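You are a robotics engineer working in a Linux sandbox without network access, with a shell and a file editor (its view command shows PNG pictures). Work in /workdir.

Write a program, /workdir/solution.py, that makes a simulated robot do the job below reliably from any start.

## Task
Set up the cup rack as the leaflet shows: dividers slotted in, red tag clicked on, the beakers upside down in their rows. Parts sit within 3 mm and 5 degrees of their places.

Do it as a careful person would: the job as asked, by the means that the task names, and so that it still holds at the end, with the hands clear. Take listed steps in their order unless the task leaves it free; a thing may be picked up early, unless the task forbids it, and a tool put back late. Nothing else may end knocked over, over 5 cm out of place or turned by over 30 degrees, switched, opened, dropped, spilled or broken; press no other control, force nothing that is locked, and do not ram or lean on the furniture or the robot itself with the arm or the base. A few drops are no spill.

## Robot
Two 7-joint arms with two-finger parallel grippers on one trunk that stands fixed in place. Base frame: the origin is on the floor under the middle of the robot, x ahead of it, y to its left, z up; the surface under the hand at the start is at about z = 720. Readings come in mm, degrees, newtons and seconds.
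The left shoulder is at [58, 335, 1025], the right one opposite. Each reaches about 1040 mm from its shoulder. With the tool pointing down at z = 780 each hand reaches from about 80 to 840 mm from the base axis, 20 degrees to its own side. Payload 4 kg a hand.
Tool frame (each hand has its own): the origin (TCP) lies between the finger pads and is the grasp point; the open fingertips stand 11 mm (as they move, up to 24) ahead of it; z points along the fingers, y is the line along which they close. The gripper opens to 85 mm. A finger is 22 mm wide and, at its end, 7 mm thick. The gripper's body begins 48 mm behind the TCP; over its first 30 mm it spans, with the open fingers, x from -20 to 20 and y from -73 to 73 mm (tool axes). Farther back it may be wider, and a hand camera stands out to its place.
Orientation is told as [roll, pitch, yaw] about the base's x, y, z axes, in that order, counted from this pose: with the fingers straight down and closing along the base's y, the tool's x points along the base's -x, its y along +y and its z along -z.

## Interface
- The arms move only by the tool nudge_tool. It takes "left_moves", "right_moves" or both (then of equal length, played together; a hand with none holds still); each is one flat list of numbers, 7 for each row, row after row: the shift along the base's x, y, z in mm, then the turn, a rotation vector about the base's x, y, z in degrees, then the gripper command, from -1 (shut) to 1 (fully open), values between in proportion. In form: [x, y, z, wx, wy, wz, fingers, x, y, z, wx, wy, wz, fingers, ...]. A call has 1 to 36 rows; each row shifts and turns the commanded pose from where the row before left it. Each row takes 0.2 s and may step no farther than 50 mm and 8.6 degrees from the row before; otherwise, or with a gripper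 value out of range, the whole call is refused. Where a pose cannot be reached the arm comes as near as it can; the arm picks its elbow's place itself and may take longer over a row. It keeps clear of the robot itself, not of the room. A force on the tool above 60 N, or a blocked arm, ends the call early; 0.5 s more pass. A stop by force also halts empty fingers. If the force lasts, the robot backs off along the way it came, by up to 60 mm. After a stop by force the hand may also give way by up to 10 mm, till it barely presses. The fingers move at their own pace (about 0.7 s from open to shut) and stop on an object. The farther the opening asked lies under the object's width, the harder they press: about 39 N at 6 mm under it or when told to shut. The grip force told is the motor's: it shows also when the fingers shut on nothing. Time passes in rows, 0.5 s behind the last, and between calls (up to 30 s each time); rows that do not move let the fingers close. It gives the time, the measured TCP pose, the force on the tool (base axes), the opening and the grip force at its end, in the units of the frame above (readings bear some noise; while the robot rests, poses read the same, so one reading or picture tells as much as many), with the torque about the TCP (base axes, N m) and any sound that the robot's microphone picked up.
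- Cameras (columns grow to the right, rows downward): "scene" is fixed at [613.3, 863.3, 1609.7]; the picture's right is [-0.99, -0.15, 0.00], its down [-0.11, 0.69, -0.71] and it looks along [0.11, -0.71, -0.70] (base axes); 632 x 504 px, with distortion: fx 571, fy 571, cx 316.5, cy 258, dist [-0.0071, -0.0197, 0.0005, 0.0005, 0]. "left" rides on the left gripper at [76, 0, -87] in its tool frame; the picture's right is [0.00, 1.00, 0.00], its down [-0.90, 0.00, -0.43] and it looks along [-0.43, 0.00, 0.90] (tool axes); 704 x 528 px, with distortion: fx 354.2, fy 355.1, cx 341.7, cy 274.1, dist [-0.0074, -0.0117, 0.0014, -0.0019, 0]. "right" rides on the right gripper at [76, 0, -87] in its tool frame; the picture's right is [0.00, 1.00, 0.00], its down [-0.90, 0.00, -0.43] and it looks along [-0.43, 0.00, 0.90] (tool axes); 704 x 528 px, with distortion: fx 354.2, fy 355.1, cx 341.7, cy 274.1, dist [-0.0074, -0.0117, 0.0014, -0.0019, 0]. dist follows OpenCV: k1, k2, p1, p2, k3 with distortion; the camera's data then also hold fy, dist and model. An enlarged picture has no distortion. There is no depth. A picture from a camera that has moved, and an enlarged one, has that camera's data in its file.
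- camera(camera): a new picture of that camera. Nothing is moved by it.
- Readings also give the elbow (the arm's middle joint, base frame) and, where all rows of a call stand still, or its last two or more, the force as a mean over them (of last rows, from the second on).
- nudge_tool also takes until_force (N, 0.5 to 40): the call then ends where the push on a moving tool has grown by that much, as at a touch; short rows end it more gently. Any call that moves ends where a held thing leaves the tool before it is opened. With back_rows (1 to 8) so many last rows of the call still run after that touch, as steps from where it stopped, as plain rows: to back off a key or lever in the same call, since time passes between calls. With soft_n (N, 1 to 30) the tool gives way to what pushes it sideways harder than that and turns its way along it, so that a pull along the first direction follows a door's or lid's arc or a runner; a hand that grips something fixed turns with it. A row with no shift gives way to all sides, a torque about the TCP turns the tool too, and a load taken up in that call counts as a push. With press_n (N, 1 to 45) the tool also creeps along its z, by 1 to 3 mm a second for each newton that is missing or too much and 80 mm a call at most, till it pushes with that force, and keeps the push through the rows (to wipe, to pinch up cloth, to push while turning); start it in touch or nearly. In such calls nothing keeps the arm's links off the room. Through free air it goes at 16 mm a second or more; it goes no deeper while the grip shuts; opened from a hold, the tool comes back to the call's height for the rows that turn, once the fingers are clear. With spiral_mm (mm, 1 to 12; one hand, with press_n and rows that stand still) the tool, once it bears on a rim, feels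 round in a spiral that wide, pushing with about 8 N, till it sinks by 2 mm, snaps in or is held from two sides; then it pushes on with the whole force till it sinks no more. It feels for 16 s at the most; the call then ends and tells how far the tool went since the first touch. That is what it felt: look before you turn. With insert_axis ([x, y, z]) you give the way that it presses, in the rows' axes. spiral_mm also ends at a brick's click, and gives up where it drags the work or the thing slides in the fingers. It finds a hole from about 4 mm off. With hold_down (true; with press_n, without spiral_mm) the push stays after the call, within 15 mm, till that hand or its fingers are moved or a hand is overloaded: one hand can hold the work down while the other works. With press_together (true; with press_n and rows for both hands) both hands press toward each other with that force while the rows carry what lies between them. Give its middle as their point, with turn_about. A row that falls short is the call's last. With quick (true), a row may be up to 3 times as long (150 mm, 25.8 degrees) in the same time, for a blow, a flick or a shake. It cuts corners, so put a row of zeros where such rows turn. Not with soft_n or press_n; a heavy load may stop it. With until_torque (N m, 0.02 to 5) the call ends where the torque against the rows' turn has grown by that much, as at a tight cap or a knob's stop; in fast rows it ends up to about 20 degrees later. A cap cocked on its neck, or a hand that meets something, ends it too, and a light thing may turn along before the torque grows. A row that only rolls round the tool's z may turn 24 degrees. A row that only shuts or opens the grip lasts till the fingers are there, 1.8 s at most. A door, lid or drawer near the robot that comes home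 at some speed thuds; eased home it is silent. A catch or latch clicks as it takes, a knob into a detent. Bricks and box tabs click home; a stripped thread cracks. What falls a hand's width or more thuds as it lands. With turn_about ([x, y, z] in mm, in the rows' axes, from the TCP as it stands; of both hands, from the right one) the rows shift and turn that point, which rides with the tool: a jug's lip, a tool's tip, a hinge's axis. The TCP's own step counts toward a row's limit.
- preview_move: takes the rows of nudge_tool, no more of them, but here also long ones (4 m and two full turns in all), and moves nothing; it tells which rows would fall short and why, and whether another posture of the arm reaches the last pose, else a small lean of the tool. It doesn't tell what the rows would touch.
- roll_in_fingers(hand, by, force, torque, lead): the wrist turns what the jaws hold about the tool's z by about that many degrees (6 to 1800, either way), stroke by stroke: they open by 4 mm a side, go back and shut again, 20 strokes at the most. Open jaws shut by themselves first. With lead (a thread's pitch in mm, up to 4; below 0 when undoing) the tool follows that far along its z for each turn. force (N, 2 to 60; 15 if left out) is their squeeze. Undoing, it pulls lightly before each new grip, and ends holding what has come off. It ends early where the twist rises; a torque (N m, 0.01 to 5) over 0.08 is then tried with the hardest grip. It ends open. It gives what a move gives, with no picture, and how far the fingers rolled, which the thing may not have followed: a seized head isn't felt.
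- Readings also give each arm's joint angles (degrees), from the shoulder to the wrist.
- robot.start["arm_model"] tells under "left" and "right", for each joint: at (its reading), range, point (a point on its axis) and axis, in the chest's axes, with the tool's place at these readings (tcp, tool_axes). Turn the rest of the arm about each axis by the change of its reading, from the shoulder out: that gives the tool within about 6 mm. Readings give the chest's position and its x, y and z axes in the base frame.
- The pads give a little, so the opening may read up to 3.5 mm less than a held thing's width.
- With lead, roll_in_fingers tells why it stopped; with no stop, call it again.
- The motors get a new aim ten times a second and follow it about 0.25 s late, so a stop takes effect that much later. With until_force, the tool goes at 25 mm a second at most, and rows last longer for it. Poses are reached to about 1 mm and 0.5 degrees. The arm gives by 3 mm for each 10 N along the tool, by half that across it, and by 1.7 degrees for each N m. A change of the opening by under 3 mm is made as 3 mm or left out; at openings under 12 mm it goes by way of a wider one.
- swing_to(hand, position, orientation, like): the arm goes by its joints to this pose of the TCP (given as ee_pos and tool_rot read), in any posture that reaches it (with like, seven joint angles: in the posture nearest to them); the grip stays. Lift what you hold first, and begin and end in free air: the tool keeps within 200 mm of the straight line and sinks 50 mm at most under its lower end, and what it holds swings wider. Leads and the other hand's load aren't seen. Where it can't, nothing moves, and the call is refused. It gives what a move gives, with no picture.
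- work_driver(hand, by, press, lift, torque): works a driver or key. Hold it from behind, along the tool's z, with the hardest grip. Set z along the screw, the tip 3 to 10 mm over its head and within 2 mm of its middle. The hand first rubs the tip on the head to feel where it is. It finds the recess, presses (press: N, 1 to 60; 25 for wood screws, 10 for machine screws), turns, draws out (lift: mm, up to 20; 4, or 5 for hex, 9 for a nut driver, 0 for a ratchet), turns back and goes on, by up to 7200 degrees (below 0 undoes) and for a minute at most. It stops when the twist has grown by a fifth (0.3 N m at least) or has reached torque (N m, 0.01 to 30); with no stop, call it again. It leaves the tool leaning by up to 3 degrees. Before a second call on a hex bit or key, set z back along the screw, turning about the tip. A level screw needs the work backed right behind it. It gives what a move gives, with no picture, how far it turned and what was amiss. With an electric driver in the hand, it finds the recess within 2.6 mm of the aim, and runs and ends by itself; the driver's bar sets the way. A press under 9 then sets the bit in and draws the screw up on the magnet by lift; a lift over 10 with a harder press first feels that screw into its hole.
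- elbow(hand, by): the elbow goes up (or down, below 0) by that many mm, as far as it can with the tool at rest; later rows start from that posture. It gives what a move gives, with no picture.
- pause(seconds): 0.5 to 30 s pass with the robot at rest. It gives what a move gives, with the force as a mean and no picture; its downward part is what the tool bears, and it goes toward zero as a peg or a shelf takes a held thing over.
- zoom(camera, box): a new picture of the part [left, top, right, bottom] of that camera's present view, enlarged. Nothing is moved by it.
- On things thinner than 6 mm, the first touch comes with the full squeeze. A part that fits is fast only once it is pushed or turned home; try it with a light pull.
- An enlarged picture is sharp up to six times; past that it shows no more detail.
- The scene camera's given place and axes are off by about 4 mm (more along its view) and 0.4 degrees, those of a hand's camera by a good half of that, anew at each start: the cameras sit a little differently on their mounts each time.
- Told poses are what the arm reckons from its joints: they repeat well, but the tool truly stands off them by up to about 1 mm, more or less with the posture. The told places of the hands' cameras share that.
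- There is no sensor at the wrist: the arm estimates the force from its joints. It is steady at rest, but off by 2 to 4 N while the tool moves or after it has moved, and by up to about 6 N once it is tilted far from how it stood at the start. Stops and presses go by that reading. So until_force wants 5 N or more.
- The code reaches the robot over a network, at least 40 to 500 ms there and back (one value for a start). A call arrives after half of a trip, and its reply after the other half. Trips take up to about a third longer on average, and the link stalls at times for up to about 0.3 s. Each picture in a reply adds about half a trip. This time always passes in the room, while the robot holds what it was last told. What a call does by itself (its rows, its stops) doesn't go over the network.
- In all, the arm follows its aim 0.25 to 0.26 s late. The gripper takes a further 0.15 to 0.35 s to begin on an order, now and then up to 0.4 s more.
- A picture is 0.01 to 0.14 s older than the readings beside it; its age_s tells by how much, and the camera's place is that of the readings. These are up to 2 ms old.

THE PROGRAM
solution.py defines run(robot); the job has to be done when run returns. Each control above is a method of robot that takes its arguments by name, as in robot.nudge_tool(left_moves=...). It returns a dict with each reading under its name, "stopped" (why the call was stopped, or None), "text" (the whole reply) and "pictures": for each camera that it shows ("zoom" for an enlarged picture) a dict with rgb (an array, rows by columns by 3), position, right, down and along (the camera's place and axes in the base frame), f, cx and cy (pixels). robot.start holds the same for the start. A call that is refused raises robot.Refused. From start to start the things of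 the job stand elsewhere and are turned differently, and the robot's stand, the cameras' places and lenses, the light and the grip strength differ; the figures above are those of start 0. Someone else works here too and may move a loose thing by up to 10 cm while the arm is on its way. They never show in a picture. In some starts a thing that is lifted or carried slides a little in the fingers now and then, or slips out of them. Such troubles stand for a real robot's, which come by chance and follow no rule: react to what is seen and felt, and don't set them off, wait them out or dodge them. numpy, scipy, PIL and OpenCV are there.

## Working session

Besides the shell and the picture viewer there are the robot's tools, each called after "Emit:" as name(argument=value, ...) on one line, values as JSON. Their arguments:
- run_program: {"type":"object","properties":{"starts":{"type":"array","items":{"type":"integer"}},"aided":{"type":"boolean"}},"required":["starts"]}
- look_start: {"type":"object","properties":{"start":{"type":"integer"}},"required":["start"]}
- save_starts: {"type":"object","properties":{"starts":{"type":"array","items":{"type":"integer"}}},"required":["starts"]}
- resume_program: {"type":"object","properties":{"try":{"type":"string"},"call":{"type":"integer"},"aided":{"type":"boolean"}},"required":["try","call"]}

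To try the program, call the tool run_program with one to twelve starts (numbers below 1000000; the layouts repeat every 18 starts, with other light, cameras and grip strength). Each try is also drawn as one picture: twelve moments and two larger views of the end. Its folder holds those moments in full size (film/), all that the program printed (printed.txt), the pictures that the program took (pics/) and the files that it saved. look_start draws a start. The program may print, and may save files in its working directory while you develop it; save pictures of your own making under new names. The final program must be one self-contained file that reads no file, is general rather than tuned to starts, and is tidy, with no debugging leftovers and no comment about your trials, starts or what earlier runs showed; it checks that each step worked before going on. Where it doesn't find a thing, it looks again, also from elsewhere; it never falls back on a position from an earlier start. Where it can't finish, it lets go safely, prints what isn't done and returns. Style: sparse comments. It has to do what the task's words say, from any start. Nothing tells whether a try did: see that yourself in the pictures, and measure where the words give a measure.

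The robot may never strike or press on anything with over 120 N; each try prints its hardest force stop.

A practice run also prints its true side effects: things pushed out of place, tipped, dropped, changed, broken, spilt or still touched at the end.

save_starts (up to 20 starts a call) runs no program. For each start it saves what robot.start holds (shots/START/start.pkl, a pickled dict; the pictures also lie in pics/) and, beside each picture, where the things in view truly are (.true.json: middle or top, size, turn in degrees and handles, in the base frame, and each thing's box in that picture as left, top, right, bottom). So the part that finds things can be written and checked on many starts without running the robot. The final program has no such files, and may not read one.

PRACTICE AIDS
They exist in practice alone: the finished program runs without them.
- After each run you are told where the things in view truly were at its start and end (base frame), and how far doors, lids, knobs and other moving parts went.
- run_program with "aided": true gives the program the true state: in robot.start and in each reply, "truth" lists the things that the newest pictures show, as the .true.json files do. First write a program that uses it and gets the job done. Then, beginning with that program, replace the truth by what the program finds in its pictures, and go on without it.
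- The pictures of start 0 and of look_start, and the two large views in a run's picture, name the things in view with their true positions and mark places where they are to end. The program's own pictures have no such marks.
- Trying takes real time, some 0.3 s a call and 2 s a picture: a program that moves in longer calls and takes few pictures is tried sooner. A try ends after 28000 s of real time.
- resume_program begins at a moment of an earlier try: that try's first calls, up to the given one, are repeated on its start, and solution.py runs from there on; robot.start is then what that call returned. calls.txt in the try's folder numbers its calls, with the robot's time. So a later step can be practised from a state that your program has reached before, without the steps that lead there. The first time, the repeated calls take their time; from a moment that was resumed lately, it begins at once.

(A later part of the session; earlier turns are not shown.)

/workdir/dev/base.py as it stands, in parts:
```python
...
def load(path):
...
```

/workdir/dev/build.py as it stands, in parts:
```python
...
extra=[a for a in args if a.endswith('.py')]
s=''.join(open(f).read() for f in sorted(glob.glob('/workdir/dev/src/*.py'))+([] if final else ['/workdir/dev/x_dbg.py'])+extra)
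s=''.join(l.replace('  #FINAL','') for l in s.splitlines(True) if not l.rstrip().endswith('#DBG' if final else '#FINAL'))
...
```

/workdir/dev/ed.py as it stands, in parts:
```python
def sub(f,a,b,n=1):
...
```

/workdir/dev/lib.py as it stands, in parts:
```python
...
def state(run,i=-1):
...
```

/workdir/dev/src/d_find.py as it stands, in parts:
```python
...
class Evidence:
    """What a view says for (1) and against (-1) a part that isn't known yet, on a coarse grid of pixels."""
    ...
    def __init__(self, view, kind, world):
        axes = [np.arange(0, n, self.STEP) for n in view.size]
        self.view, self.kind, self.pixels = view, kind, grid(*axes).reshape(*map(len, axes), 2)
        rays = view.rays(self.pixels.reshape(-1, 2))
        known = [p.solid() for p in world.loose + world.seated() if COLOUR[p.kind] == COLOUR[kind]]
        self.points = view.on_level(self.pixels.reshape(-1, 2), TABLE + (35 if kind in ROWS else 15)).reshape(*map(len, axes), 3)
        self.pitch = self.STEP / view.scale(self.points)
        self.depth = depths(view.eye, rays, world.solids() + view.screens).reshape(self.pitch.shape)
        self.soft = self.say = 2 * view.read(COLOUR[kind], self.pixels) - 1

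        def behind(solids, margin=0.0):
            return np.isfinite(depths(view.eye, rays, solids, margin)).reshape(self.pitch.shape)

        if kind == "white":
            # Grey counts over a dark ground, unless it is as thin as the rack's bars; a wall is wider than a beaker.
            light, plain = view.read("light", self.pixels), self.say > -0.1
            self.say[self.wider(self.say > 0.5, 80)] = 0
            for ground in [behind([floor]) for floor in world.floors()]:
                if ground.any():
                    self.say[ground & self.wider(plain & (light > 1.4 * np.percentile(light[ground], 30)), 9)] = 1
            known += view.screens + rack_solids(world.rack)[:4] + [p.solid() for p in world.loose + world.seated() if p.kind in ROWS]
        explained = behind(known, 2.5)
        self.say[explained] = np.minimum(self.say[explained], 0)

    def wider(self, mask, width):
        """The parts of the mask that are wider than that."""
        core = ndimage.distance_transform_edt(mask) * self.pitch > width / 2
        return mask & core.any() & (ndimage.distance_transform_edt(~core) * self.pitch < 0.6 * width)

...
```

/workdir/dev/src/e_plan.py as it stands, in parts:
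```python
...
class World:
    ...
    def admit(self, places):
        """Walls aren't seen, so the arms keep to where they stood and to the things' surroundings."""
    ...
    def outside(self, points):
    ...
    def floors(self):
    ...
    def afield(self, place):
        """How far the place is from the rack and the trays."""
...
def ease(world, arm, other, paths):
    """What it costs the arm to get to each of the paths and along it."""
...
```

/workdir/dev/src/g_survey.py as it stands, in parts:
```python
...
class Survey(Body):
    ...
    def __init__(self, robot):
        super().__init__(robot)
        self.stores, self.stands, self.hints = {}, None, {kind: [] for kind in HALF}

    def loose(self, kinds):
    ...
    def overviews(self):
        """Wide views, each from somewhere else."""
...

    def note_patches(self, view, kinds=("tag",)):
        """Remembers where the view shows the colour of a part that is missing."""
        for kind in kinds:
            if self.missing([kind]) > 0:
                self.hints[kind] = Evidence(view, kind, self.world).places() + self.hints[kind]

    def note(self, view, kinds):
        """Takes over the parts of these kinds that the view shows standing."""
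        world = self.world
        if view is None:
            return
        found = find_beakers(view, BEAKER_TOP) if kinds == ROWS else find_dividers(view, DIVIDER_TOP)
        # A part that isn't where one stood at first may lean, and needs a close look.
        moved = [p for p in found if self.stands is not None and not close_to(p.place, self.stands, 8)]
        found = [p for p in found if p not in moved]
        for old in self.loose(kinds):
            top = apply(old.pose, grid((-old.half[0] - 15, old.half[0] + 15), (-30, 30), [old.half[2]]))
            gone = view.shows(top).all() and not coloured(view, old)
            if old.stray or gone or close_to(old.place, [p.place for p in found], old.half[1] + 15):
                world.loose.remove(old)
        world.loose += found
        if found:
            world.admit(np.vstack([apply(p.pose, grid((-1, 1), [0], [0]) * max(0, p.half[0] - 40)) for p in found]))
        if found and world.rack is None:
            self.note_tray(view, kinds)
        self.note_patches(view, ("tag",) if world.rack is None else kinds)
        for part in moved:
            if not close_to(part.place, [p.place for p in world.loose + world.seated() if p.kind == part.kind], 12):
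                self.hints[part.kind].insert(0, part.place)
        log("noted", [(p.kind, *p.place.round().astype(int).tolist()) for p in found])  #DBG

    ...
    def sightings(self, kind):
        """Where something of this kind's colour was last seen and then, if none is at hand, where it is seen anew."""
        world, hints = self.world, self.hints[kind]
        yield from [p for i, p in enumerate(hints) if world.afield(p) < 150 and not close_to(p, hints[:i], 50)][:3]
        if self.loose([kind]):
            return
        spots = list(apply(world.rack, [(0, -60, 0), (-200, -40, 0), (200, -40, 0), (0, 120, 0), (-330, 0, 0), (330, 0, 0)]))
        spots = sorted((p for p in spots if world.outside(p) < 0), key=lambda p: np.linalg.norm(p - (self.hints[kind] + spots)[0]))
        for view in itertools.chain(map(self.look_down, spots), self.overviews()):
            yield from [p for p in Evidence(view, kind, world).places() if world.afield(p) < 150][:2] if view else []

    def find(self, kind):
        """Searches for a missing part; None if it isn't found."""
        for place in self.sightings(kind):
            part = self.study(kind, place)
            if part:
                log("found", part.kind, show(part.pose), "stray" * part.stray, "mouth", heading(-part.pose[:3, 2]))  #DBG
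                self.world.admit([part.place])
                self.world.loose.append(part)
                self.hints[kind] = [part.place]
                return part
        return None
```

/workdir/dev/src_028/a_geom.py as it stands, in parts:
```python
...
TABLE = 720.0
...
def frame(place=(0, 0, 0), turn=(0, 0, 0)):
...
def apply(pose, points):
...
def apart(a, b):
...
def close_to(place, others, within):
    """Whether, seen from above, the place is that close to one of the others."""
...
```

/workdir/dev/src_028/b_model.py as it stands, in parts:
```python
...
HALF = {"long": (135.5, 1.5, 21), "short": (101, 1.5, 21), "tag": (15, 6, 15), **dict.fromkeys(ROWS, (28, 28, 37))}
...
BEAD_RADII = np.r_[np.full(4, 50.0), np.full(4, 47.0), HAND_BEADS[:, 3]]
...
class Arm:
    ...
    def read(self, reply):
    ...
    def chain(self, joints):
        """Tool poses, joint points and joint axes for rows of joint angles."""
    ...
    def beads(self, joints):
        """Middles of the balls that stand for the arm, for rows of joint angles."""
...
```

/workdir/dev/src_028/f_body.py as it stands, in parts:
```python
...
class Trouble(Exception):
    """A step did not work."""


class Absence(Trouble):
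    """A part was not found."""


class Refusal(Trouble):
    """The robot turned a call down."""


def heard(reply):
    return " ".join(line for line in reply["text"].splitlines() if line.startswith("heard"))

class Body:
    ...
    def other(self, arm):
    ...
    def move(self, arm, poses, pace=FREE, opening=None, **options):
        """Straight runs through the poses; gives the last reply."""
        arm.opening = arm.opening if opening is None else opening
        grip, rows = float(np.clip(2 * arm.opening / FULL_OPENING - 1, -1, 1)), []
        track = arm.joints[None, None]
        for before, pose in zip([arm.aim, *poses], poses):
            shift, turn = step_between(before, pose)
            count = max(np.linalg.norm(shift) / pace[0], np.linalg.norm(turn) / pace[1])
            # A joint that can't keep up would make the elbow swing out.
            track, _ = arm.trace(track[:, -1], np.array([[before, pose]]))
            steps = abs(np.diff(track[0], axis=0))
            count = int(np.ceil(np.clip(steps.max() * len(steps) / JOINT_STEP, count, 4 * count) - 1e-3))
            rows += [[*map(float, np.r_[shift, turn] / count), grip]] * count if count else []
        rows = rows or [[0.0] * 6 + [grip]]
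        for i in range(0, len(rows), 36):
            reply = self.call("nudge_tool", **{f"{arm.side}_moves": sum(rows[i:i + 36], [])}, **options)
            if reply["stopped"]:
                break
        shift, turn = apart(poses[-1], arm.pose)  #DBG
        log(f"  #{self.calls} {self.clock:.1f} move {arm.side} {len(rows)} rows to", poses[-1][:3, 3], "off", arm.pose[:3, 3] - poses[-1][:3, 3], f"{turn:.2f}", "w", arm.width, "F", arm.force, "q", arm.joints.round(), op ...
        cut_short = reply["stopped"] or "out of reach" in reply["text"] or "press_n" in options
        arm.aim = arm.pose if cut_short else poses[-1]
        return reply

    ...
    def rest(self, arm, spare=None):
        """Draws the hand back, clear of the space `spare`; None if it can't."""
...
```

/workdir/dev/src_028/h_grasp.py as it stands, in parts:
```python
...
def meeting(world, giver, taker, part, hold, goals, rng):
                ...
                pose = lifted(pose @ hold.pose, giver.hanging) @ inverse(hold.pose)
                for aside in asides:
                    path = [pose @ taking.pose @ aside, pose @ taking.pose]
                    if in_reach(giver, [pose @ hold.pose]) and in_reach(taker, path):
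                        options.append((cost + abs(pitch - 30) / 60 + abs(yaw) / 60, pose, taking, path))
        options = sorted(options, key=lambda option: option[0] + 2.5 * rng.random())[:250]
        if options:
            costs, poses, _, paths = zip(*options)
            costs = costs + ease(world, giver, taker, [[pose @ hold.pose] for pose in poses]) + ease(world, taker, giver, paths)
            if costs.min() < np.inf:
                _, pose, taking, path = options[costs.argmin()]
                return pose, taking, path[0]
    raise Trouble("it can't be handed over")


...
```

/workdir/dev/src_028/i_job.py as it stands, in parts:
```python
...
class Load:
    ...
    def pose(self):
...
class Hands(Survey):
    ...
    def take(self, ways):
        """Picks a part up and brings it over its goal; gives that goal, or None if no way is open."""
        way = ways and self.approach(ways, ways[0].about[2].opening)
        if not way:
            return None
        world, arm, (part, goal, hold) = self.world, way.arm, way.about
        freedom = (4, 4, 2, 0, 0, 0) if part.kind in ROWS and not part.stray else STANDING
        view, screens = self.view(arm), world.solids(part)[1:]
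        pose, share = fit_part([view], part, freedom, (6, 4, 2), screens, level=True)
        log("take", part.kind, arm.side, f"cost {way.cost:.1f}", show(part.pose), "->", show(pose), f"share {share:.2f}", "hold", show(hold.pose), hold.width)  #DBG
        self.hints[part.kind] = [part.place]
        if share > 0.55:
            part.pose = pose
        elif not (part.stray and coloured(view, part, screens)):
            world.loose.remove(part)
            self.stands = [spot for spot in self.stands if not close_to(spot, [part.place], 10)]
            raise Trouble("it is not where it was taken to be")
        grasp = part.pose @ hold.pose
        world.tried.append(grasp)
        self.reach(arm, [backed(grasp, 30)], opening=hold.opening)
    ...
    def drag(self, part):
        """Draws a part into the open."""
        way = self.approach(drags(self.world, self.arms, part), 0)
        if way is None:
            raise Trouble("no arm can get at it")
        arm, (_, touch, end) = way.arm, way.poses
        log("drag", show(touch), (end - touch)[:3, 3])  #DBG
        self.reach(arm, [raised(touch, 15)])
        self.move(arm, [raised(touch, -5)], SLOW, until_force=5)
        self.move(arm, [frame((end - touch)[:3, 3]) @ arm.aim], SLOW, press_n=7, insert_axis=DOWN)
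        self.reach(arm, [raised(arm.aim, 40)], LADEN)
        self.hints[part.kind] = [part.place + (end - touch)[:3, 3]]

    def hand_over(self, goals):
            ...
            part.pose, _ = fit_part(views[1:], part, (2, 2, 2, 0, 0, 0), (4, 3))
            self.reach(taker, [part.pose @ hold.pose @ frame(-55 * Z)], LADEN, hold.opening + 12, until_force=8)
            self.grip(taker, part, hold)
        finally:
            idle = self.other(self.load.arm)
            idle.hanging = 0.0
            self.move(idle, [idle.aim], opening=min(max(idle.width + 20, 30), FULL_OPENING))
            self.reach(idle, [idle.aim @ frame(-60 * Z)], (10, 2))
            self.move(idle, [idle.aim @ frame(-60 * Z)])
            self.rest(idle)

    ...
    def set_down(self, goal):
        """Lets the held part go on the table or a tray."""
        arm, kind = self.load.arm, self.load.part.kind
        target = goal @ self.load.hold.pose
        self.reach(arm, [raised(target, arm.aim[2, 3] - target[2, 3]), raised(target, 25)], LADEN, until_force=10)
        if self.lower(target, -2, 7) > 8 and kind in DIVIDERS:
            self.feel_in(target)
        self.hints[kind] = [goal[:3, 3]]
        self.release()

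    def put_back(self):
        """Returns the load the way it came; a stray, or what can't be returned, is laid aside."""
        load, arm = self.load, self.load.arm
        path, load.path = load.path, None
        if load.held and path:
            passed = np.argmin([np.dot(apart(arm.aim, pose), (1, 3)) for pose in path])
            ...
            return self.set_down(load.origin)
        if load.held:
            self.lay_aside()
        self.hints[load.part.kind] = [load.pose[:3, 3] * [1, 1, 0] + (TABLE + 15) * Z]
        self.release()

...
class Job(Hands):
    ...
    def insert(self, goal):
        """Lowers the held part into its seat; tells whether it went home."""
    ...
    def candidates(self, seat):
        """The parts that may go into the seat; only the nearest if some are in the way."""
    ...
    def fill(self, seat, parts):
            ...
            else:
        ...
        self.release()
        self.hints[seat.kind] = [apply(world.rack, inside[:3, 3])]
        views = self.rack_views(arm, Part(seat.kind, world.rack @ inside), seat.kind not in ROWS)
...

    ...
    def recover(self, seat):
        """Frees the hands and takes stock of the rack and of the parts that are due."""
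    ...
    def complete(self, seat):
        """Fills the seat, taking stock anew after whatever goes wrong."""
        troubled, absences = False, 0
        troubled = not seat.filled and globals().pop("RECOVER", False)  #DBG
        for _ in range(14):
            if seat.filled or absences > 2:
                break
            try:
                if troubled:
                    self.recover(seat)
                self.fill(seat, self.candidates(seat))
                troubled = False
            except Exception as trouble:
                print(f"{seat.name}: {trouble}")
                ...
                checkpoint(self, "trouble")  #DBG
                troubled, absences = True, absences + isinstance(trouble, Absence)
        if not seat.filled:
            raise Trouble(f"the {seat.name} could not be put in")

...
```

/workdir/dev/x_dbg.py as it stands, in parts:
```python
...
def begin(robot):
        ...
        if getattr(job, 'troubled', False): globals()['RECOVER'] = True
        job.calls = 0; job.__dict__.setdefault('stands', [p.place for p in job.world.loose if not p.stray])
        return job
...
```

View /tmp/m.png

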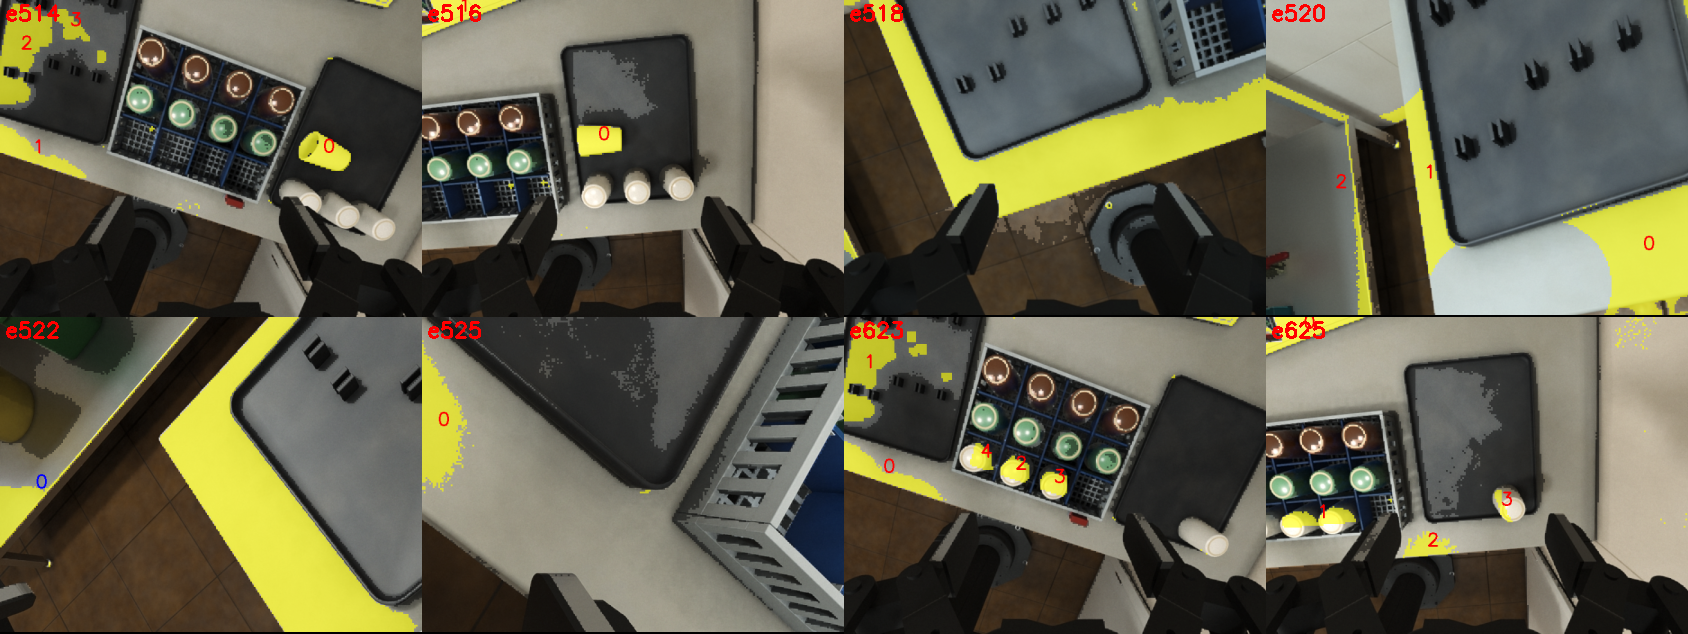

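```bash
cd /workdir && python3 - <<'E'
exec(open('dev/ed.py').read())
sub('d_find.py','''        if kind == "white":
            # Grey counts over a dark ground, unless it is as thin as the rack's bars; a wall is wider than a beaker.
            light, plain = view.read("light", self.pixels), self.say > -0.1
            self.say[self.wider(self.say > 0.5, 80)] = 0
            for ground in [behind([floor]) for floor in world.floors()]:
                if ground.any():
                    self.say[ground & self.wider(plain & (light > 1.4 * np.percentile(light[ground], 30)), 9)] = 1
''','''        if kind == "white":
            self.weigh_greys([behind([floor]) for floor in world.floors()])
''')
sub('d_find.py','''    def wider(self, mask, width):''','''    def weigh_greys(self, floors):
        """Grey counts where it is lighter than what lies behind, wider than the rack's bars and not as wide as a wall."""
        light, grey = self.view.read("light", self.pixels), self.say > -0.1
        table = grey & ~np.any(floors, axis=0)
        bright = grey & (light > 1.2 * np.median(light[table]) if table.any() else False)
        self.say[grey] = (bright & ~self.wider(bright, 80))[grey]
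        for floor in filter(np.any, floors):
            self.say[floor & self.wider(grey & (light > 1.4 * np.percentile(light[floor], 30)), 9)] = 1

    def wider(self, mask, width):''')
sub('g_survey.py','''        self.stores, self.stands, self.hints = {}, None, {kind: [] for kind in HALF}
''','''        self.stores, self.stands = {}, None
        self.hints, self.last = {kind: [] for kind in HALF}, {}
''')
sub('g_survey.py','''    def note_patches(self, view, kinds=("tag",)):''','''    def mark(self, kind, place):
        """Remembers where a part of this kind was last had."""
        self.hints[kind], self.last[kind] = [], place

    def note_patches(self, view, kinds=("tag",)):''')
sub('g_survey.py','''                self.hints[part.kind].insert(0, part.place)
''','''                self.hints[part.kind].append(part.place)
                self.last[part.kind] = part.place
''')
sub('g_survey.py','''        """Where something of this kind's colour was last seen and then, if none is at hand, where it is seen anew."""
        world, hints = self.world, self.hints[kind]
        yield from [p for i, p in enumerate(hints) if world.afield(p) < 150 and not close_to(p, hints[:i], 50)][:3]
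        if self.loose([kind]):
            return
        spots = list(apply(world.rack, [(0, -60, 0), (-200, -40, 0), (200, -40, 0), (0, 120, 0), (-330, 0, 0), (330, 0, 0)]))
        spots = sorted((p for p in spots if world.outside(p) < 0), key=lambda p: np.linalg.norm(p - (self.hints[kind] + spots)[0]))
        for view in itertools.chain(map(self.look_down, spots), self.overviews()):
            yield from [p for p in Evidence(view, kind, world).places() if world.afield(p) < 150][:2] if view else []
''','''        """Where this kind's colour was seen, where the part was last had, and then where its colour is seen anew."""
        world, last = self.world, [self.last[kind]] if kind in self.last else []

        def nearest(places, count):
            places = [p for p in places if world.afield(p) < 150]
            places = sorted(places, key=lambda p: sum(np.linalg.norm((p - q)[:2]) for q in last))
            return [p for i, p in enumerate(places) if not close_to(p, places[:i], 50)][:count]

        hints = nearest(self.hints[kind], 3)
        yield from hints + [p for p in last if not close_to(p, hints, 50)]
        spots = apply(world.rack, [(0, -60, 0), (-200, -40, 0), (200, -40, 0), (0, 120, 0), (-330, 0, 0), (330, 0, 0)])
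        for view in itertools.chain(map(self.look_down, nearest(spots[world.outside(spots) < 0], 6)), self.overviews()):
            yield from nearest(Evidence(view, kind, world).places(), 2) if view else []
''')
sub('g_survey.py','''                self.world.admit([part.place])
                self.world.loose.append(part)
                self.hints[kind] = [part.place]
''','''                if kind == "tag" and kind not in self.last:
                    self.world.admit([part.place])
                self.world.loose.append(part)
                self.last[kind] = part.place
''')
sub('i_job.py','self.hints[part.kind] = [part.place]\n','self.mark(part.kind, part.place)\n')
sub('i_job.py','self.hints[part.kind] = [part.place + (end - touch)[:3, 3]]','self.mark(part.kind, part.place + (end - touch)[:3, 3])')
sub('i_job.py','self.hints[kind] = [goal[:3, 3]]','self.mark(kind, goal[:3, 3])')
sub('i_job.py','self.hints[load.part.kind] = [load.pose[:3, 3] * [1, 1, 0] + (TABLE + 15) * Z]','self.mark(load.part.kind, load.pose[:3, 3] * [1, 1, 0] + (TABLE + 15) * Z)')
sub('i_job.py','self.hints[seat.kind] = [apply(world.rack, inside[:3, 3])]','self.mark(seat.kind, apply(world.rack, inside[:3, 3]))')
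s=open('dev/x_dbg.py').read()
s=s.replace("job.calls = 0; ","job.calls = 0; job.__dict__.setdefault('last', {k: v[-1] for k, v in job.hints.items() if v}); ")
open('dev/x_dbg.py','w').write(s)
E
grep -n "hints" dev/src/*.py; sed -n '/def find(self/,$p' dev/src/g_survey.py
```

```text
dev/src/g_survey.py:22:        self.hints, self.last = {kind: [] for kind in HALF}, {}
dev/src/g_survey.py:49:        self.hints[kind], self.last[kind] = [], place
dev/src/g_survey.py:55:                self.hints[kind] = Evidence(view, kind, self.world).places() + self.hints[kind]
dev/src/g_survey.py:79:                self.hints[part.kind].append(part.place)
dev/src/g_survey.py:195:        hints = nearest(self.hints[kind], 3)
dev/src/g_survey.py:196:        yield from hints + [p for p in last if not close_to(p, hints, 50)]
    def find(self, kind):
        """Searches for a missing part; None if it isn't found."""
        for place in self.sightings(kind):
            part = self.study(kind, place)
            if part:
                log("found", part.kind, show(part.pose), "stray" * part.stray, "mouth", heading(-part.pose[:3, 2]))  #DBG
                if kind == "tag" and kind not in self.last:
                    self.world.admit([part.place])
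                self.world.loose.append(part)
                self.last[kind] = part.place
                return part
        return None
```

```bash
cd /workdir && python3 - <<'E'
exec(open('dev/ed.py').read())
sub('g_survey.py','''                self.last[kind] = part.place
                return part''','''                self.mark(kind, part.place)
                return part''')
sub('f_body.py','''    """A step did not work."""

''','''    """A step did not work; the weight tells how much of the patience for a seat that uses up."""
    weight = 1

''')
sub('f_body.py','''    """A part was not found."""

''','''    """A part was not found."""
    weight = 5


class Collision(Trouble):
    """An arm met something hard."""
    weight = 5

''')
sub('f_body.py','''        arm.aim = arm.pose if cut_short else poses[-1]
''','''        arm.aim = arm.pose if cut_short else poses[-1]
''')
sub('f_body.py','''        shift, turn = apart(poses[-1], arm.pose)
        if reply["stopped"] or shift > 6 or turn > 3:
''','''        if any(word in str(reply["stopped"]) for word in ("limit", "blocked")):
            raise Collision(f"the {arm.side} arm met something ({reply['stopped']})")
        shift, turn = apart(poses[-1], arm.pose)
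        if reply["stopped"] or shift > 6 or turn > 3:
''')
sub('i_job.py','''        troubled, absences = False, 0
''','''        troubled, patience = False, 14
''')
sub('i_job.py','''        for _ in range(14):
            if seat.filled or absences > 2:
                break
            try:
                if troubled:
                    self.recover(seat)
                self.fill(seat, self.candidates(seat))
                troubled = False
''','''        while patience > 0 and not seat.filled:
            try:
                if troubled:
                    self.recover(seat)
                self.fill(seat, self.candidates(seat))
                troubled, patience = False, patience - 1
''')
sub('i_job.py','''                troubled, absences = True, absences + isinstance(trouble, Absence)
''','''                troubled, patience = True, patience - getattr(trouble, "weight", 1)
''')
sub('i_job.py','''        world, arm, (part, goal, hold) = self.world, way.arm, way.about
''','''        world, arm, (part, goal, hold) = self.world, way.arm, way.about
        if part.stray:
            self.rest(self.other(arm), way.beads)
''')
E
grep -n "collision\|Collision" -i dev/src/*.py; grep -h "arm was blocked" runs/020_start17/log.txt runs/025_start0/log.txt | cut -c1-330 | head -3
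```

```text
dev/src/f_body.py:19:class Collision(Trouble):
dev/src/f_body.py:86:            raise Collision(f"the {arm.side} arm met something ({reply['stopped']})")
  #70 145.5 move right 9 rows to [ 652.4 -329.8  877.1] off [-19.8 -12.2   9.2] 6.12 w 85.3 F [-0.4 -1.  -1.6] q [-50.  46. -46. 112. -61.   6. 115.]  stopped in row 9 (right hand): the arm was blocked (upper arm on something outside); the commanded pose is now the measured one 
TROUBLE right short divider: the right hand did not arrive (stopped in row 9 (right hand): the arm was blocked (upper arm on something outside); the commanded pose is now the measured one)
  #93 198.7 move right 2 rows to [ 648.2 -330.2  876.9] off [ 2.  17.3 10.7] 2.73 w 85.3 F [1.4 1.3 0. ] q [-48.  49. -46. 109. -72.  10. 133.]  stopped in row 2 (right hand): the arm was blocked (upper arm on something outside); the commanded pose is now the measured one 
```

```bash
cd /workdir && grep -B6 -m1 "arm was blocked" runs/025_start0/log.txt | cut -c1-260; grep -c "arm was blocked" runs/025_start0/log.txt; grep -h "arm was blocked" runs/025_start0/log.txt | cut -c1-200; python3 dev/build.py --final && python3 -m pyflakes solution.py 2>&1 | head
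```

```text
  #351 795.1 move left 4 rows to [651.6 113.1 964.4] off [ 0.6 -2.5 -1.9] 0.20 w 70.3 F [-0.1 -2.7  0.8] q [-32.  78. -55.  70. -36.  64. -82.] {'until_force': 8}  
  #352 798.3 move left 12 rows to [651.4  57.  961.1] off [ 0.8 -3.  -2.2] 0.20 w 70.3 F [ 0.5 -1.2  1.2] q [-28.  79. -57.  72. -38.  58. -81.] {'until_force': 8}  
  #353 799.1 move left 1 rows to [651.4  57.  961.1] off [-0.   0.1  0.3] 0.21 w 70.3 F [ 1.4 -1.9 -0.2] q [-28.  78. -57.  72. -38.  58. -81.] {'until_force': 8}  
  #354 801.2 move left 1 rows to [651.4  57.  961.1] off [ 0.6  1.2 -0.4] 0.19 w 45.6 F [ 3.  -1.5  1.1] q [-28.  78. -56.  71. -37.  58. -82.]   
  #355 802.6 move right 1 rows to [660.6 -13.2 967.2] off [-0.1  0.2  1.9] 0.24 w 75.6 F [3.5 0.7 2. ] q [ -6.  64. -15.  66. -71.  78. -53.]   
  #356 804.5 move right 6 rows to [664.3 -72.5 976. ] off [-0.1  0.6  2.3] 0.31 w 75.6 F [3.  1.5 1.9] q [-10.  64. -14.  64. -69.  84. -54.]   
  #357 806.5 move right 2 rows to [ 668.  -131.7  984.7] off [-8.9 32.5  1.1] 1.95 w 75.6 F [0.6 2.  2. ] q [-11.  64.  -9.  62. -69.  90. -55.]  stopped in row 2 (right hand): the arm was blocked (upper arm on something outside); the commanded pose is now the
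1
  #357 806.5 move right 2 rows to [ 668.  -131.7  984.7] off [-8.9 32.5  1.1] 1.95 w 75.6 F [0.6 2.  2. ] q [-11.  64.  -9.  62. -69.  90. -55.]  stopped in row 2 (right hand): the arm was blocked (up
2283 lines
python3.13: No module named pyflakes
```

```bash
cd /workdir && cat > /tmp/w5.py <<'E'
exec(open('/workdir/dev/lib.py').read())
job=state('025_start0',3); a=job.arms[1]
for q in ([-6,64,-15,66,-71,78,-53],[-11,64,-9,62,-69,90,-55]):
    b=a.beads(np.array(q,float))[0]
    print(b[:8].round().tolist(), (job.world.outside(b)+BEAD_RADII).round())
print(job.world.room.points[job.world.room.vertices].round().tolist())
job=state('020_start17',1); a=job.arms[1]
for q in ([-50,46,-46,112,-61,6,115],):
    b=a.beads(np.array(q,float))[0]
    print(b[:8].round().tolist(), (job.world.outside(b)+BEAD_RADII).round())
E
python3 /tmp/w5.py; sed -n 1,3p runs/025_start0/calls.txt; grep -n "#35[0-9]" runs/025_start0/log.txt | head -3 | cut -c1-100
```

```text
[[191.0, -349.0, 1090.0], [285.0, -359.0, 1136.0], [360.0, -367.0, 1173.0], [435.0, -375.0, 1211.0], [495.0, -361.0, 1163.0], [556.0, -347.0, 1115.0], [617.0, -333.0, 1067.0], [678.0, -320.0, 1019.0]] [ -61.  -51.  -43.  -35.  -52.  -66.  -80.  -93. -265. -294. -214. -237. -262. -250. -230. -221. -160.]
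[[189.0, -361.0, 1090.0], [281.0, -379.0, 1136.0], [355.0, -393.0, 1173.0], [430.0, -407.0, 1210.0], [494.0, -407.0, 1165.0], [558.0, -407.0, 1120.0], [623.0, -407.0, 1075.0], [687.0, -407.0, 1029.0]] [ -50.  -32.  -17.   -3.   -6.   -7.   -7.   -6. -270. -265. -217. -187. -219. -161. -165. -133.  -72.]
[[-67.0, 335.0], [-67.0, -335.0], [-50.0, -398.0], [-4.0, -443.0], [58.0, -460.0], [616.0, -461.0], [763.0, -458.0], [836.0, -456.0], [899.0, -439.0], [945.0, -394.0], [961.0, -331.0], [959.0, -183.0], [940.0, 399.0], [923.0, 462.0], [877.0, 507.0], [453.0, 667.0], [443.0, 670.0], [432.0, 667.0], [375.0, 650.0], [-5.0, 443.0], [-51.0, 397.0]]
[[123.0, -414.0, 1128.0], [170.0, -472.0, 1202.0], [209.0, -518.0, 1261.0], [247.0, -564.0, 1320.0], [296.0, -540.0, 1264.0], [346.0, -515.0, 1208.0], [395.0, -491.0, 1152.0], [445.0, -467.0, 1096.0]] [  -9.   34.   69.  104.   65.   29.   -7.  -43. -228. -162. -216. -139. -216. -152. -186. -114.  -80.]
1 0.2 s camera
2 5.5 s nudge_tool
3 5.8 s camera
425:  #351 795.1 move left 4 rows to [651.6 113.1 964.4] off [ 0.6 -2.5 -1.9] 0.20 w 70.3 F [-0.1 -2
426:  #352 798.3 move left 12 rows to [651.4  57.  961.1] off [ 0.8 -3.  -2.2] 0.20 w 70.3 F [ 0.5 -
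427:  #353 799.1 move left 1 rows to [651.4  57.  961.1] off [-0.   0.1  0.3] 0.21 w 70.3 F [ 1.4 -1
```

View /workdir/start0/pics/000_scene.png

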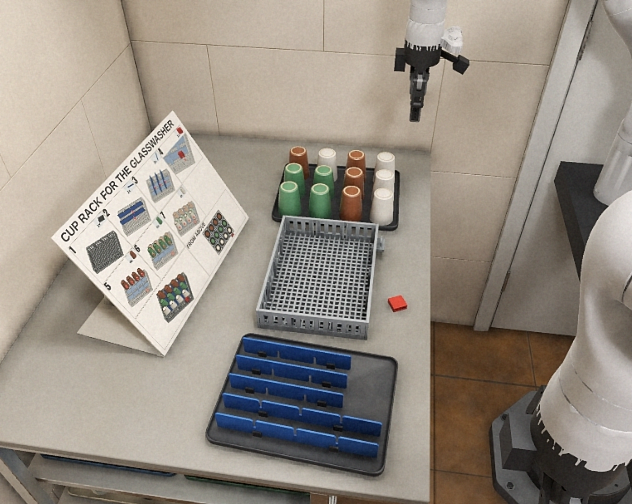

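```bash
cd /workdir && python3 - <<'E'
exec(open('dev/ed.py').read())
sub('h_grasp.py','''            costs = costs + ease(world, giver, taker, [[pose @ hold.pose] for pose in poses]) + ease(world, taker, giver, paths)
''','''            retreats = [[pose @ hold.pose, pose @ hold.pose @ frame(-110 * Z)] for pose in poses]
            costs = costs + ease(world, giver, taker, retreats) + ease(world, taker, giver, paths)
''')
sub('i_job.py','''            self.move(idle, [idle.aim @ frame(-60 * Z)])
''','''            self.move(idle, [idle.aim @ frame(-50 * Z)])
''')
E
python3 dev/build.py
```

```text
2416 lines
```

Emit:
run_program(starts=[100,101,102,103,104,105,106,107,108], aided=true)

```text
start 100: the program ran to its end; ended at 639 s after 363 calls; force stops 0; side effects: none; picture: runs/029_start100/film.png
truly, at the start (base frame, mm): cup rack middle [717.0, -116.0, 747.0], turned -90.0 degrees; long divider middle [731.0, 269.0, 747.0], turned 179.0 degrees; long divider middle [731.0, 231.0, 747.0], turned 179.0 degrees; short divider middle [766.0, 190.0, 747.0], turned 179.0 degrees; short divider middle [766.0, 150.0, 747.0], turned 179.0 degrees; short divider middle [765.0, 110.0, 747.0], turned 179.0 degrees; espresso beaker middle [617.0, -406.0, 763.0], turned 0.0 degrees; espresso beaker middle [617.0, -332.0, 763.0], turned 0.0 degrees; espresso beaker middle [763.0, -480.0, 763.0], turned 0.0 degrees; espresso beaker middle [617.0, -480.0, 763.0], turned 0.0 degrees; espresso beaker middle [836.0, -406.0, 763.0], turned 0.0 degrees; espresso beaker middle [836.0, -332.0, 763.0], turned 0.0 degrees; espresso beaker middle [763.0, -406.0, 763.0], turned 0.0 degrees; espresso beaker middle [763.0, -332.0, 763.0], turned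 0.0 degrees; espresso beaker middle [690.0, -406.0, 763.0], turned 0.0 degrees; espresso beaker middle [690.0, -332.0, 763.0], turned 0.0 degrees
truly, at the end (base frame, mm): cup rack middle [718.0, -117.0, 747.0], turned -90.0 degrees; long divider middle [692.0, -117.0, 749.0], turned 90.0 degrees; long divider middle [761.0, -117.0, 749.0], turned 90.0 degrees; short divider middle [726.0, -49.0, 749.0], turned -180.0 degrees; short divider middle [727.0, -118.0, 749.0], turned -180.0 degrees; short divider middle [727.0, -186.0, 749.0], turned -180.0 degrees; espresso beaker middle [658.0, -151.0, 765.0], turned 46.0 degrees; espresso beaker middle [657.0, -81.0, 765.0], turned 30.0 degrees; espresso beaker middle [658.0, -220.0, 765.0], turned 46.0 degrees; espresso beaker middle [726.0, -221.0, 765.0], turned 15.0 degrees; espresso beaker middle [726.0, -151.0, 765.0], turned 30.0 degrees; espresso beaker middle [726.0, -82.0, 765.0], turned 46.0 degrees; espresso beaker middle [725.0, -14.0, 765.0], turned 30.0 degrees; espresso beaker middle [795.0, -151.0, 765.0], turned 30.0 degrees; espresso beaker middle [794.0, -13.0, 765.0], turned 30.0 degrees; espresso beaker middle [796.0, -221.0, 765.0], turned 59.0 degrees
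white beaker 1: it is not where it was taken to be
the rack is set up

start 101: the program ran to its end; ended at 598 s after 376 calls; force stops 0; side effects: none; picture: runs/029_start101/film.png
truly, at the start (base frame, mm): cup rack middle [717.0, -116.0, 747.0], turned -90.0 degrees; long divider middle [727.0, 256.0, 747.0], turned 180.0 degrees; long divider middle [727.0, 218.0, 747.0], turned 180.0 degrees; short divider middle [763.0, 178.0, 747.0], turned 180.0 degrees; short divider middle [763.0, 138.0, 747.0], turned 180.0 degrees; short divider middle [763.0, 98.0, 747.0], turned 180.0 degrees; espresso beaker middle [617.0, -406.0, 763.0], turned 0.0 degrees; espresso beaker middle [617.0, -332.0, 763.0], turned 0.0 degrees; espresso beaker middle [763.0, -480.0, 763.0], turned 0.0 degrees; espresso beaker middle [617.0, -480.0, 763.0], turned 0.0 degrees; espresso beaker middle [836.0, -406.0, 763.0], turned 0.0 degrees; espresso beaker middle [836.0, -332.0, 763.0], turned 0.0 degrees; espresso beaker middle [763.0, -406.0, 763.0], turned 0.0 degrees; espresso beaker middle [763.0, -332.0, 763.0], turned 0.0 degrees; espresso beaker middle [690.0, -406.0, 763.0], turned 0.0 degrees; espresso beaker middle [690.0, -332.0, 763.0], turned 0.0 degrees
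truly, at the end (base frame, mm): cup rack middle [719.0, -116.0, 747.0], turned -90.0 degrees; long divider middle [693.0, -116.0, 749.0], turned 90.0 degrees; long divider middle [762.0, -115.0, 749.0], turned 90.0 degrees; short divider middle [728.0, -46.0, 749.0], turned -180.0 degrees; short divider middle [728.0, -116.0, 749.0], turned -180.0 degrees; short divider middle [727.0, -185.0, 749.0], turned -180.0 degrees; espresso beaker middle [660.0, -150.0, 765.0], turned 45.0 degrees; espresso beaker middle [658.0, -13.0, 765.0], turned 31.0 degrees; espresso beaker middle [660.0, -82.0, 765.0], turned 45.0 degrees; espresso beaker middle [660.0, -220.0, 765.0], turned 45.0 degrees; espresso beaker middle [728.0, -220.0, 765.0], turned 16.0 degrees; espresso beaker middle [727.0, -151.0, 765.0], turned 34.0 degrees; espresso beaker middle [727.0, -81.0, 765.0], turned 31.0 degrees; espresso beaker middle [727.0, -13.0, 765.0], turned 31.0 degrees; espresso beaker middle [797.0, -150.0, 765.0], turned 30.0 degrees; espresso beaker middle [797.0, -13.0, 765.0], turned 30.0 degrees
the rack is set up

start 102: the program ran to its end; ended at 1789 s after 831 calls; force stops 0; side effects: none; picture: runs/029_start102/film.png
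truly, at the start (base frame, mm): 
truly, at the end (base frame, mm): cup rack middle [718.0, -16.0, 747.0], turned -90.0 degrees; long divider middle [760.0, -16.0, 749.0], turned 90.0 degrees; long divider middle [691.0, -16.0, 749.0], turned 90.0 degrees; short divider middle [726.0, 53.0, 749.0], turned -180.0 degrees; short divider middle [726.0, -17.0, 749.0], turned 180.0 degrees; short divider middle [725.0, -85.0, 749.0], turned 180.0 degrees; espresso beaker middle [658.0, -49.0, 765.0], turned -80.0 degrees; espresso beaker middle [657.0, 88.0, 765.0], turned 28.0 degrees; espresso beaker middle [658.0, 19.0, 765.0], turned 44.0 degrees; espresso beaker middle [657.0, -118.0, 765.0], turned 24.0 degrees; espresso beaker middle [726.0, 88.0, 765.0], turned 57.0 degrees; espresso beaker middle [725.0, 19.0, 765.0], turned 29.0 degrees; espresso beaker middle [727.0, -50.0, 765.0], turned -58.0 degrees; espresso beaker middle [727.0, -119.0, 765.0], turned 17.0 degrees; espresso beaker middle [796.0, 19.0, 765.0], turned 44.0 degrees; espresso beaker middle [795.0, -52.0, 765.0], turned 14.0 degrees
red tag: the fingers did not close on it
green beaker 3: the rack is no longer where it was
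green beaker 3: it does not go in
green beaker 3: the rack is no longer where it was
solution.py:1948: UserWarning: Gimbal lock detected. Setting third angle to zero since it is not possible to uniquely determine all angles.
  self.hand_over(goals)
white beaker 3: the rack is no longer where it was
white beaker 3: the rack is no longer where it was
white beaker 3: the rack is no longer where it was
white beaker 3: the rack is no longer where it was
white beaker 3: the rack is no longer where it was
white beaker 3: the rack is no longer where it was
white beaker 3: the right hand did not arrive (stopped in row 14 (right hand): the held thing left the tool; the commanded pose is now the measured one)
the rack is set up

start 103: the program ran to its end; ended at 724 s after 356 calls; force stops 0; side effects: none; picture: runs/029_start103/film.png
truly, at the start (base frame, mm): 
truly, at the end (base frame, mm): cup rack middle [678.0, -3.0, 747.0], turned -88.0 degrees; long divider middle [721.0, -2.0, 749.0], turned 92.0 degrees; long divider middle [652.0, -3.0, 749.0], turned 92.0 degrees; short divider middle [684.0, 66.0, 749.0], turned -179.0 degrees; short divider middle [687.0, -3.0, 749.0], turned -178.0 degrees; short divider middle [689.0, -71.0, 749.0], turned -178.0 degrees; espresso beaker middle [618.0, -39.0, 765.0], turned 37.0 degrees; espresso beaker middle [617.0, 31.0, 765.0], turned 38.0 degrees; espresso beaker middle [615.0, 98.0, 765.0], turned 53.0 degrees; espresso beaker middle [620.0, -108.0, 765.0], turned 51.0 degrees; espresso beaker middle [688.0, -106.0, 765.0], turned 37.0 degrees; espresso beaker middle [683.0, 101.0, 765.0], turned 53.0 degrees; espresso beaker middle [687.0, -36.0, 765.0], turned 37.0 degrees; espresso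 beaker middle [685.0, 32.0, 765.0], turned 53.0 degrees; espresso beaker middle [755.0, -35.0, 765.0], turned 37.0 degrees; espresso beaker middle [754.0, 34.0, 765.0], turned 37.0 degrees
the rack is set up

start 104: the program ran to its end; ended at 698 s after 366 calls; force stops 0; side effects: none; picture: runs/029_start104/film.png
truly, at the start (base frame, mm): cup rack middle [713.0, -55.0, 747.0], turned -91.0 degrees; long divider middle [727.0, 306.0, 747.0], turned 180.0 degrees; long divider middle [727.0, 268.0, 747.0], turned 180.0 degrees; short divider middle [763.0, 228.0, 747.0], turned 180.0 degrees; short divider middle [763.0, 188.0, 747.0], turned 180.0 degrees; short divider middle [763.0, 148.0, 747.0], turned 180.0 degrees; espresso beaker middle [617.0, -356.0, 763.0], turned 0.0 degrees; espresso beaker middle [617.0, -282.0, 763.0], turned 0.0 degrees; espresso beaker middle [763.0, -430.0, 763.0], turned 0.0 degrees; espresso beaker middle [617.0, -430.0, 763.0], turned 0.0 degrees; espresso beaker middle [836.0, -356.0, 763.0], turned 0.0 degrees; espresso beaker middle [836.0, -282.0, 763.0], turned 0.0 degrees; espresso beaker middle [763.0, -356.0, 763.0], turned 0.0 degrees; espresso beaker middle [763.0, -282.0, 763.0], turned 0.0 degrees; espresso beaker middle [690.0, -356.0, 763.0], turned 0.0 degrees; espresso beaker middle [690.0, -282.0, 763.0], turned 0.0 degrees
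truly, at the end (base frame, mm): cup rack middle [713.0, -55.0, 747.0], turned -91.0 degrees; long divider middle [756.0, -55.0, 749.0], turned 89.0 degrees; long divider middle [687.0, -54.0, 749.0], turned 89.0 degrees; short divider middle [722.0, 15.0, 749.0], turned 179.0 degrees; short divider middle [721.0, -55.0, 749.0], turned 179.0 degrees; short divider middle [720.0, -124.0, 749.0], turned 179.0 degrees; espresso beaker middle [652.0, -89.0, 765.0], turned 30.0 degrees; espresso beaker middle [654.0, -20.0, 765.0], turned 30.0 degrees; espresso beaker middle [655.0, 49.0, 765.0], turned 59.0 degrees; espresso beaker middle [651.0, -157.0, 765.0], turned 44.0 degrees; espresso beaker middle [723.0, 48.0, 765.0], turned 45.0 degrees; espresso beaker middle [722.0, -21.0, 765.0], turned 29.0 degrees; espresso beaker middle [719.0, -159.0, 765.0], turned 29.0 degrees; espresso beaker middle [720.0, -90.0, 765.0], turned 30.0 degrees; espresso beaker middle [791.0, -21.0, 765.0], turned 45.0 degrees; espresso beaker middle [790.0, -91.0, 765.0], turned 29.0 degrees
the rack is set up

start 105: the program ran to its end; ended at 988 s after 452 calls; force stops 0; side effects: none; picture: runs/029_start105/film.png
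truly, at the start (base frame, mm): 
truly, at the end (base frame, mm): cup rack middle [567.0, -448.0, 747.0], turned -135.0 degrees; long divider middle [549.0, -430.0, 749.0], turned 45.0 degrees; long divider middle [597.0, -479.0, 749.0], turned -135.0 degrees; short divider middle [622.0, -406.0, 749.0], turned 135.0 degrees; short divider middle [573.0, -454.0, 749.0], turned 135.0 degrees; short divider middle [525.0, -504.0, 749.0], turned 135.0 degrees; espresso beaker middle [501.0, -432.0, 765.0], turned 9.0 degrees; espresso beaker middle [548.0, -382.0, 765.0], turned -36.0 degrees; espresso beaker middle [598.0, -333.0, 765.0], turned 25.0 degrees; espresso beaker middle [451.0, -480.0, 765.0], turned 10.0 degrees; espresso beaker middle [598.0, -430.0, 765.0], turned 14.0 degrees; espresso beaker middle [646.0, -380.0, 765.0], turned -10.0 degrees; espresso beaker middle [500.0, -528.0, 765.0], turned -16.0 degrees; espresso beaker middle [548.0, -479.0, 765.0], turned -5.0 degrees; espresso beaker middle [599.0, -528.0, 765.0], turned -6.0 degrees; espresso beaker middle [646.0, -479.0, 765.0], turned -21.0 degrees
back long divider: the right hand did not arrive (stopped in row 4 (right hand): the held thing left the tool; the commanded pose is now the measured one)
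green beaker 4: the right hand did not arrive (stopped in row 8 (right hand): the held thing left the tool; the commanded pose is now the measured one)
the rack is set up

start 106: the program ran to its end; ended at 664 s after 361 calls; force stops 0; side effects: none; picture: runs/029_start106/film.png
truly, at the start (base frame, mm): 
truly, at the end (base frame, mm): cup rack middle [718.0, -66.0, 747.0], turned -90.0 degrees; long divider middle [761.0, -66.0, 749.0], turned 90.0 degrees; long divider middle [692.0, -66.0, 749.0], turned 90.0 degrees; short divider middle [726.0, 3.0, 749.0], turned 180.0 degrees; short divider middle [726.0, -66.0, 749.0], turned -180.0 degrees; short divider middle [727.0, -136.0, 749.0], turned -180.0 degrees; espresso beaker middle [656.0, -100.0, 765.0], turned 28.0 degrees; espresso beaker middle [657.0, -32.0, 765.0], turned 30.0 degrees; espresso beaker middle [657.0, 36.0, 765.0], turned 28.0 degrees; espresso beaker middle [658.0, -170.0, 765.0], turned 44.0 degrees; espresso beaker middle [726.0, -170.0, 765.0], turned 29.0 degrees; espresso beaker middle [725.0, -100.0, 765.0], turned 29.0 degrees; espresso beaker middle [726.0, -32.0, 765.0], turned 29.0 degrees; espresso beaker middle [727.0, 37.0, 765.0], turned 30.0 degrees; espresso beaker middle [794.0, 37.0, 765.0], turned 29.0 degrees; espresso beaker middle [796.0, -101.0, 765.0], turned 29.0 degrees
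the rack is set up

start 107: the program ran to its end; ended at 1162 s after 553 calls; force stops 0; side effects: none; picture: runs/029_start107/film.png
truly, at the start (base frame, mm): cup rack middle [717.0, -116.0, 747.0], turned -90.0 degrees; long divider middle [744.0, 254.0, 747.0], turned 168.0 degrees; long divider middle [736.0, 217.0, 747.0], turned 168.0 degrees; short divider middle [763.0, 171.0, 747.0], turned 168.0 degrees; short divider middle [755.0, 131.0, 747.0], turned 168.0 degrees; short divider middle [746.0, 92.0, 747.0], turned 168.0 degrees; espresso beaker middle [617.0, -406.0, 763.0], turned 0.0 degrees; espresso beaker middle [617.0, -332.0, 763.0], turned 0.0 degrees; espresso beaker middle [763.0, -480.0, 763.0], turned 0.0 degrees; espresso beaker middle [617.0, -480.0, 763.0], turned 0.0 degrees; espresso beaker middle [836.0, -406.0, 763.0], turned 0.0 degrees; espresso beaker middle [836.0, -332.0, 763.0], turned 0.0 degrees; espresso beaker middle [763.0, -406.0, 763.0], turned 0.0 degrees; espresso beaker middle [763.0, -332.0, 763.0], turned 0.0 degrees; espresso beaker middle [690.0, -406.0, 763.0], turned 0.0 degrees; espresso beaker middle [690.0, -332.0, 763.0], turned 0.0 degrees
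truly, at the end (base frame, mm): cup rack middle [702.0, -110.0, 747.0], turned -90.0 degrees; long divider middle [675.0, -110.0, 749.0], turned 90.0 degrees; long divider middle [744.0, -110.0, 749.0], turned 90.0 degrees; short divider middle [710.0, -41.0, 749.0], turned -180.0 degrees; short divider middle [709.0, -110.0, 749.0], turned -180.0 degrees; short divider middle [711.0, -179.0, 749.0], turned -180.0 degrees; espresso beaker middle [641.0, -145.0, 765.0], turned 45.0 degrees; espresso beaker middle [641.0, -9.0, 765.0], turned 33.0 degrees; espresso beaker middle [643.0, -75.0, 765.0], turned 61.0 degrees; espresso beaker middle [642.0, -215.0, 765.0], turned 31.0 degrees; espresso beaker middle [712.0, -215.0, 765.0], turned 2.0 degrees; espresso beaker middle [711.0, -146.0, 765.0], turned 34.0 degrees; espresso beaker middle [711.0, -76.0, 765.0], turned 44.0 degrees; espresso beaker middle [710.0, -7.0, 765.0], turned 31.0 degrees; espresso beaker middle [779.0, -7.0, 765.0], turned 34.0 degrees; espresso beaker middle [780.0, -213.0, 765.0], turned -7.0 degrees
middle short divider: it is not to be seen in its place
red tag: the fingers did not close on it
brown beaker 1: the right hand did not arrive (stopped in row 7 (right hand): the held thing left the tool; the commanded pose is now the measured one)
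brown beaker 4: it was not found
the rack is set up

start 108: the program ran to its end; ended at 3063 s after 824 calls; force stops 0; side effects: rack white1 broken; picture: runs/029_start108/film.png
truly, at the start (base frame, mm): 
truly, at the end (base frame, mm): cup rack middle [718.0, 34.0, 747.0], turned -90.0 degrees; long divider middle [761.0, 34.0, 749.0], turned 90.0 degrees; long divider middle [692.0, 34.0, 749.0], turned 90.0 degrees; short divider middle [726.0, -36.0, 749.0], turned 180.0 degrees; short divider middle [725.0, 104.0, 749.0], turned -180.0 degrees; short divider middle [726.0, 34.0, 749.0], turned 180.0 degrees; espresso beaker middle [656.0, 69.0, 765.0], turned 17.0 degrees; espresso beaker middle [6110.0, 10216.0, -59990.0], turned -167.0 degrees; espresso beaker middle [657.0, 138.0, 765.0], turned 46.0 degrees; espresso beaker middle [657.0, 0.0, 765.0], turned 31.0 degrees; espresso beaker middle [726.0, 137.0, 765.0], turned 31.0 degrees; espresso beaker middle [726.0, 69.0, 765.0], turned 31.0 degrees; espresso beaker middle [725.0, -69.0, 765.0], turned 16.0 degrees; espresso beaker middle [726.0, 0.0, 765.0], turned 15.0 degrees; espresso beaker middle [794.0, 1.0, 765.0], turned 48.0 degrees; espresso beaker middle [795.0, 68.0, 765.0], turned 47.0 degrees
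green beaker 3: the right hand did not arrive (stopped in row 5 (right hand): the held thing left the tool; the commanded pose is now the measured one)
white beaker 2: the right hand did not arrive (stopped in row 7 (right hand): the held thing left the tool; the commanded pose is now the measured one)
white beaker 4: it was not found
white beaker 4: it was not found
white beaker 4: it was not found
stopped: the white beaker 4 could not be put in
Traceback
not done: white beaker 4
```

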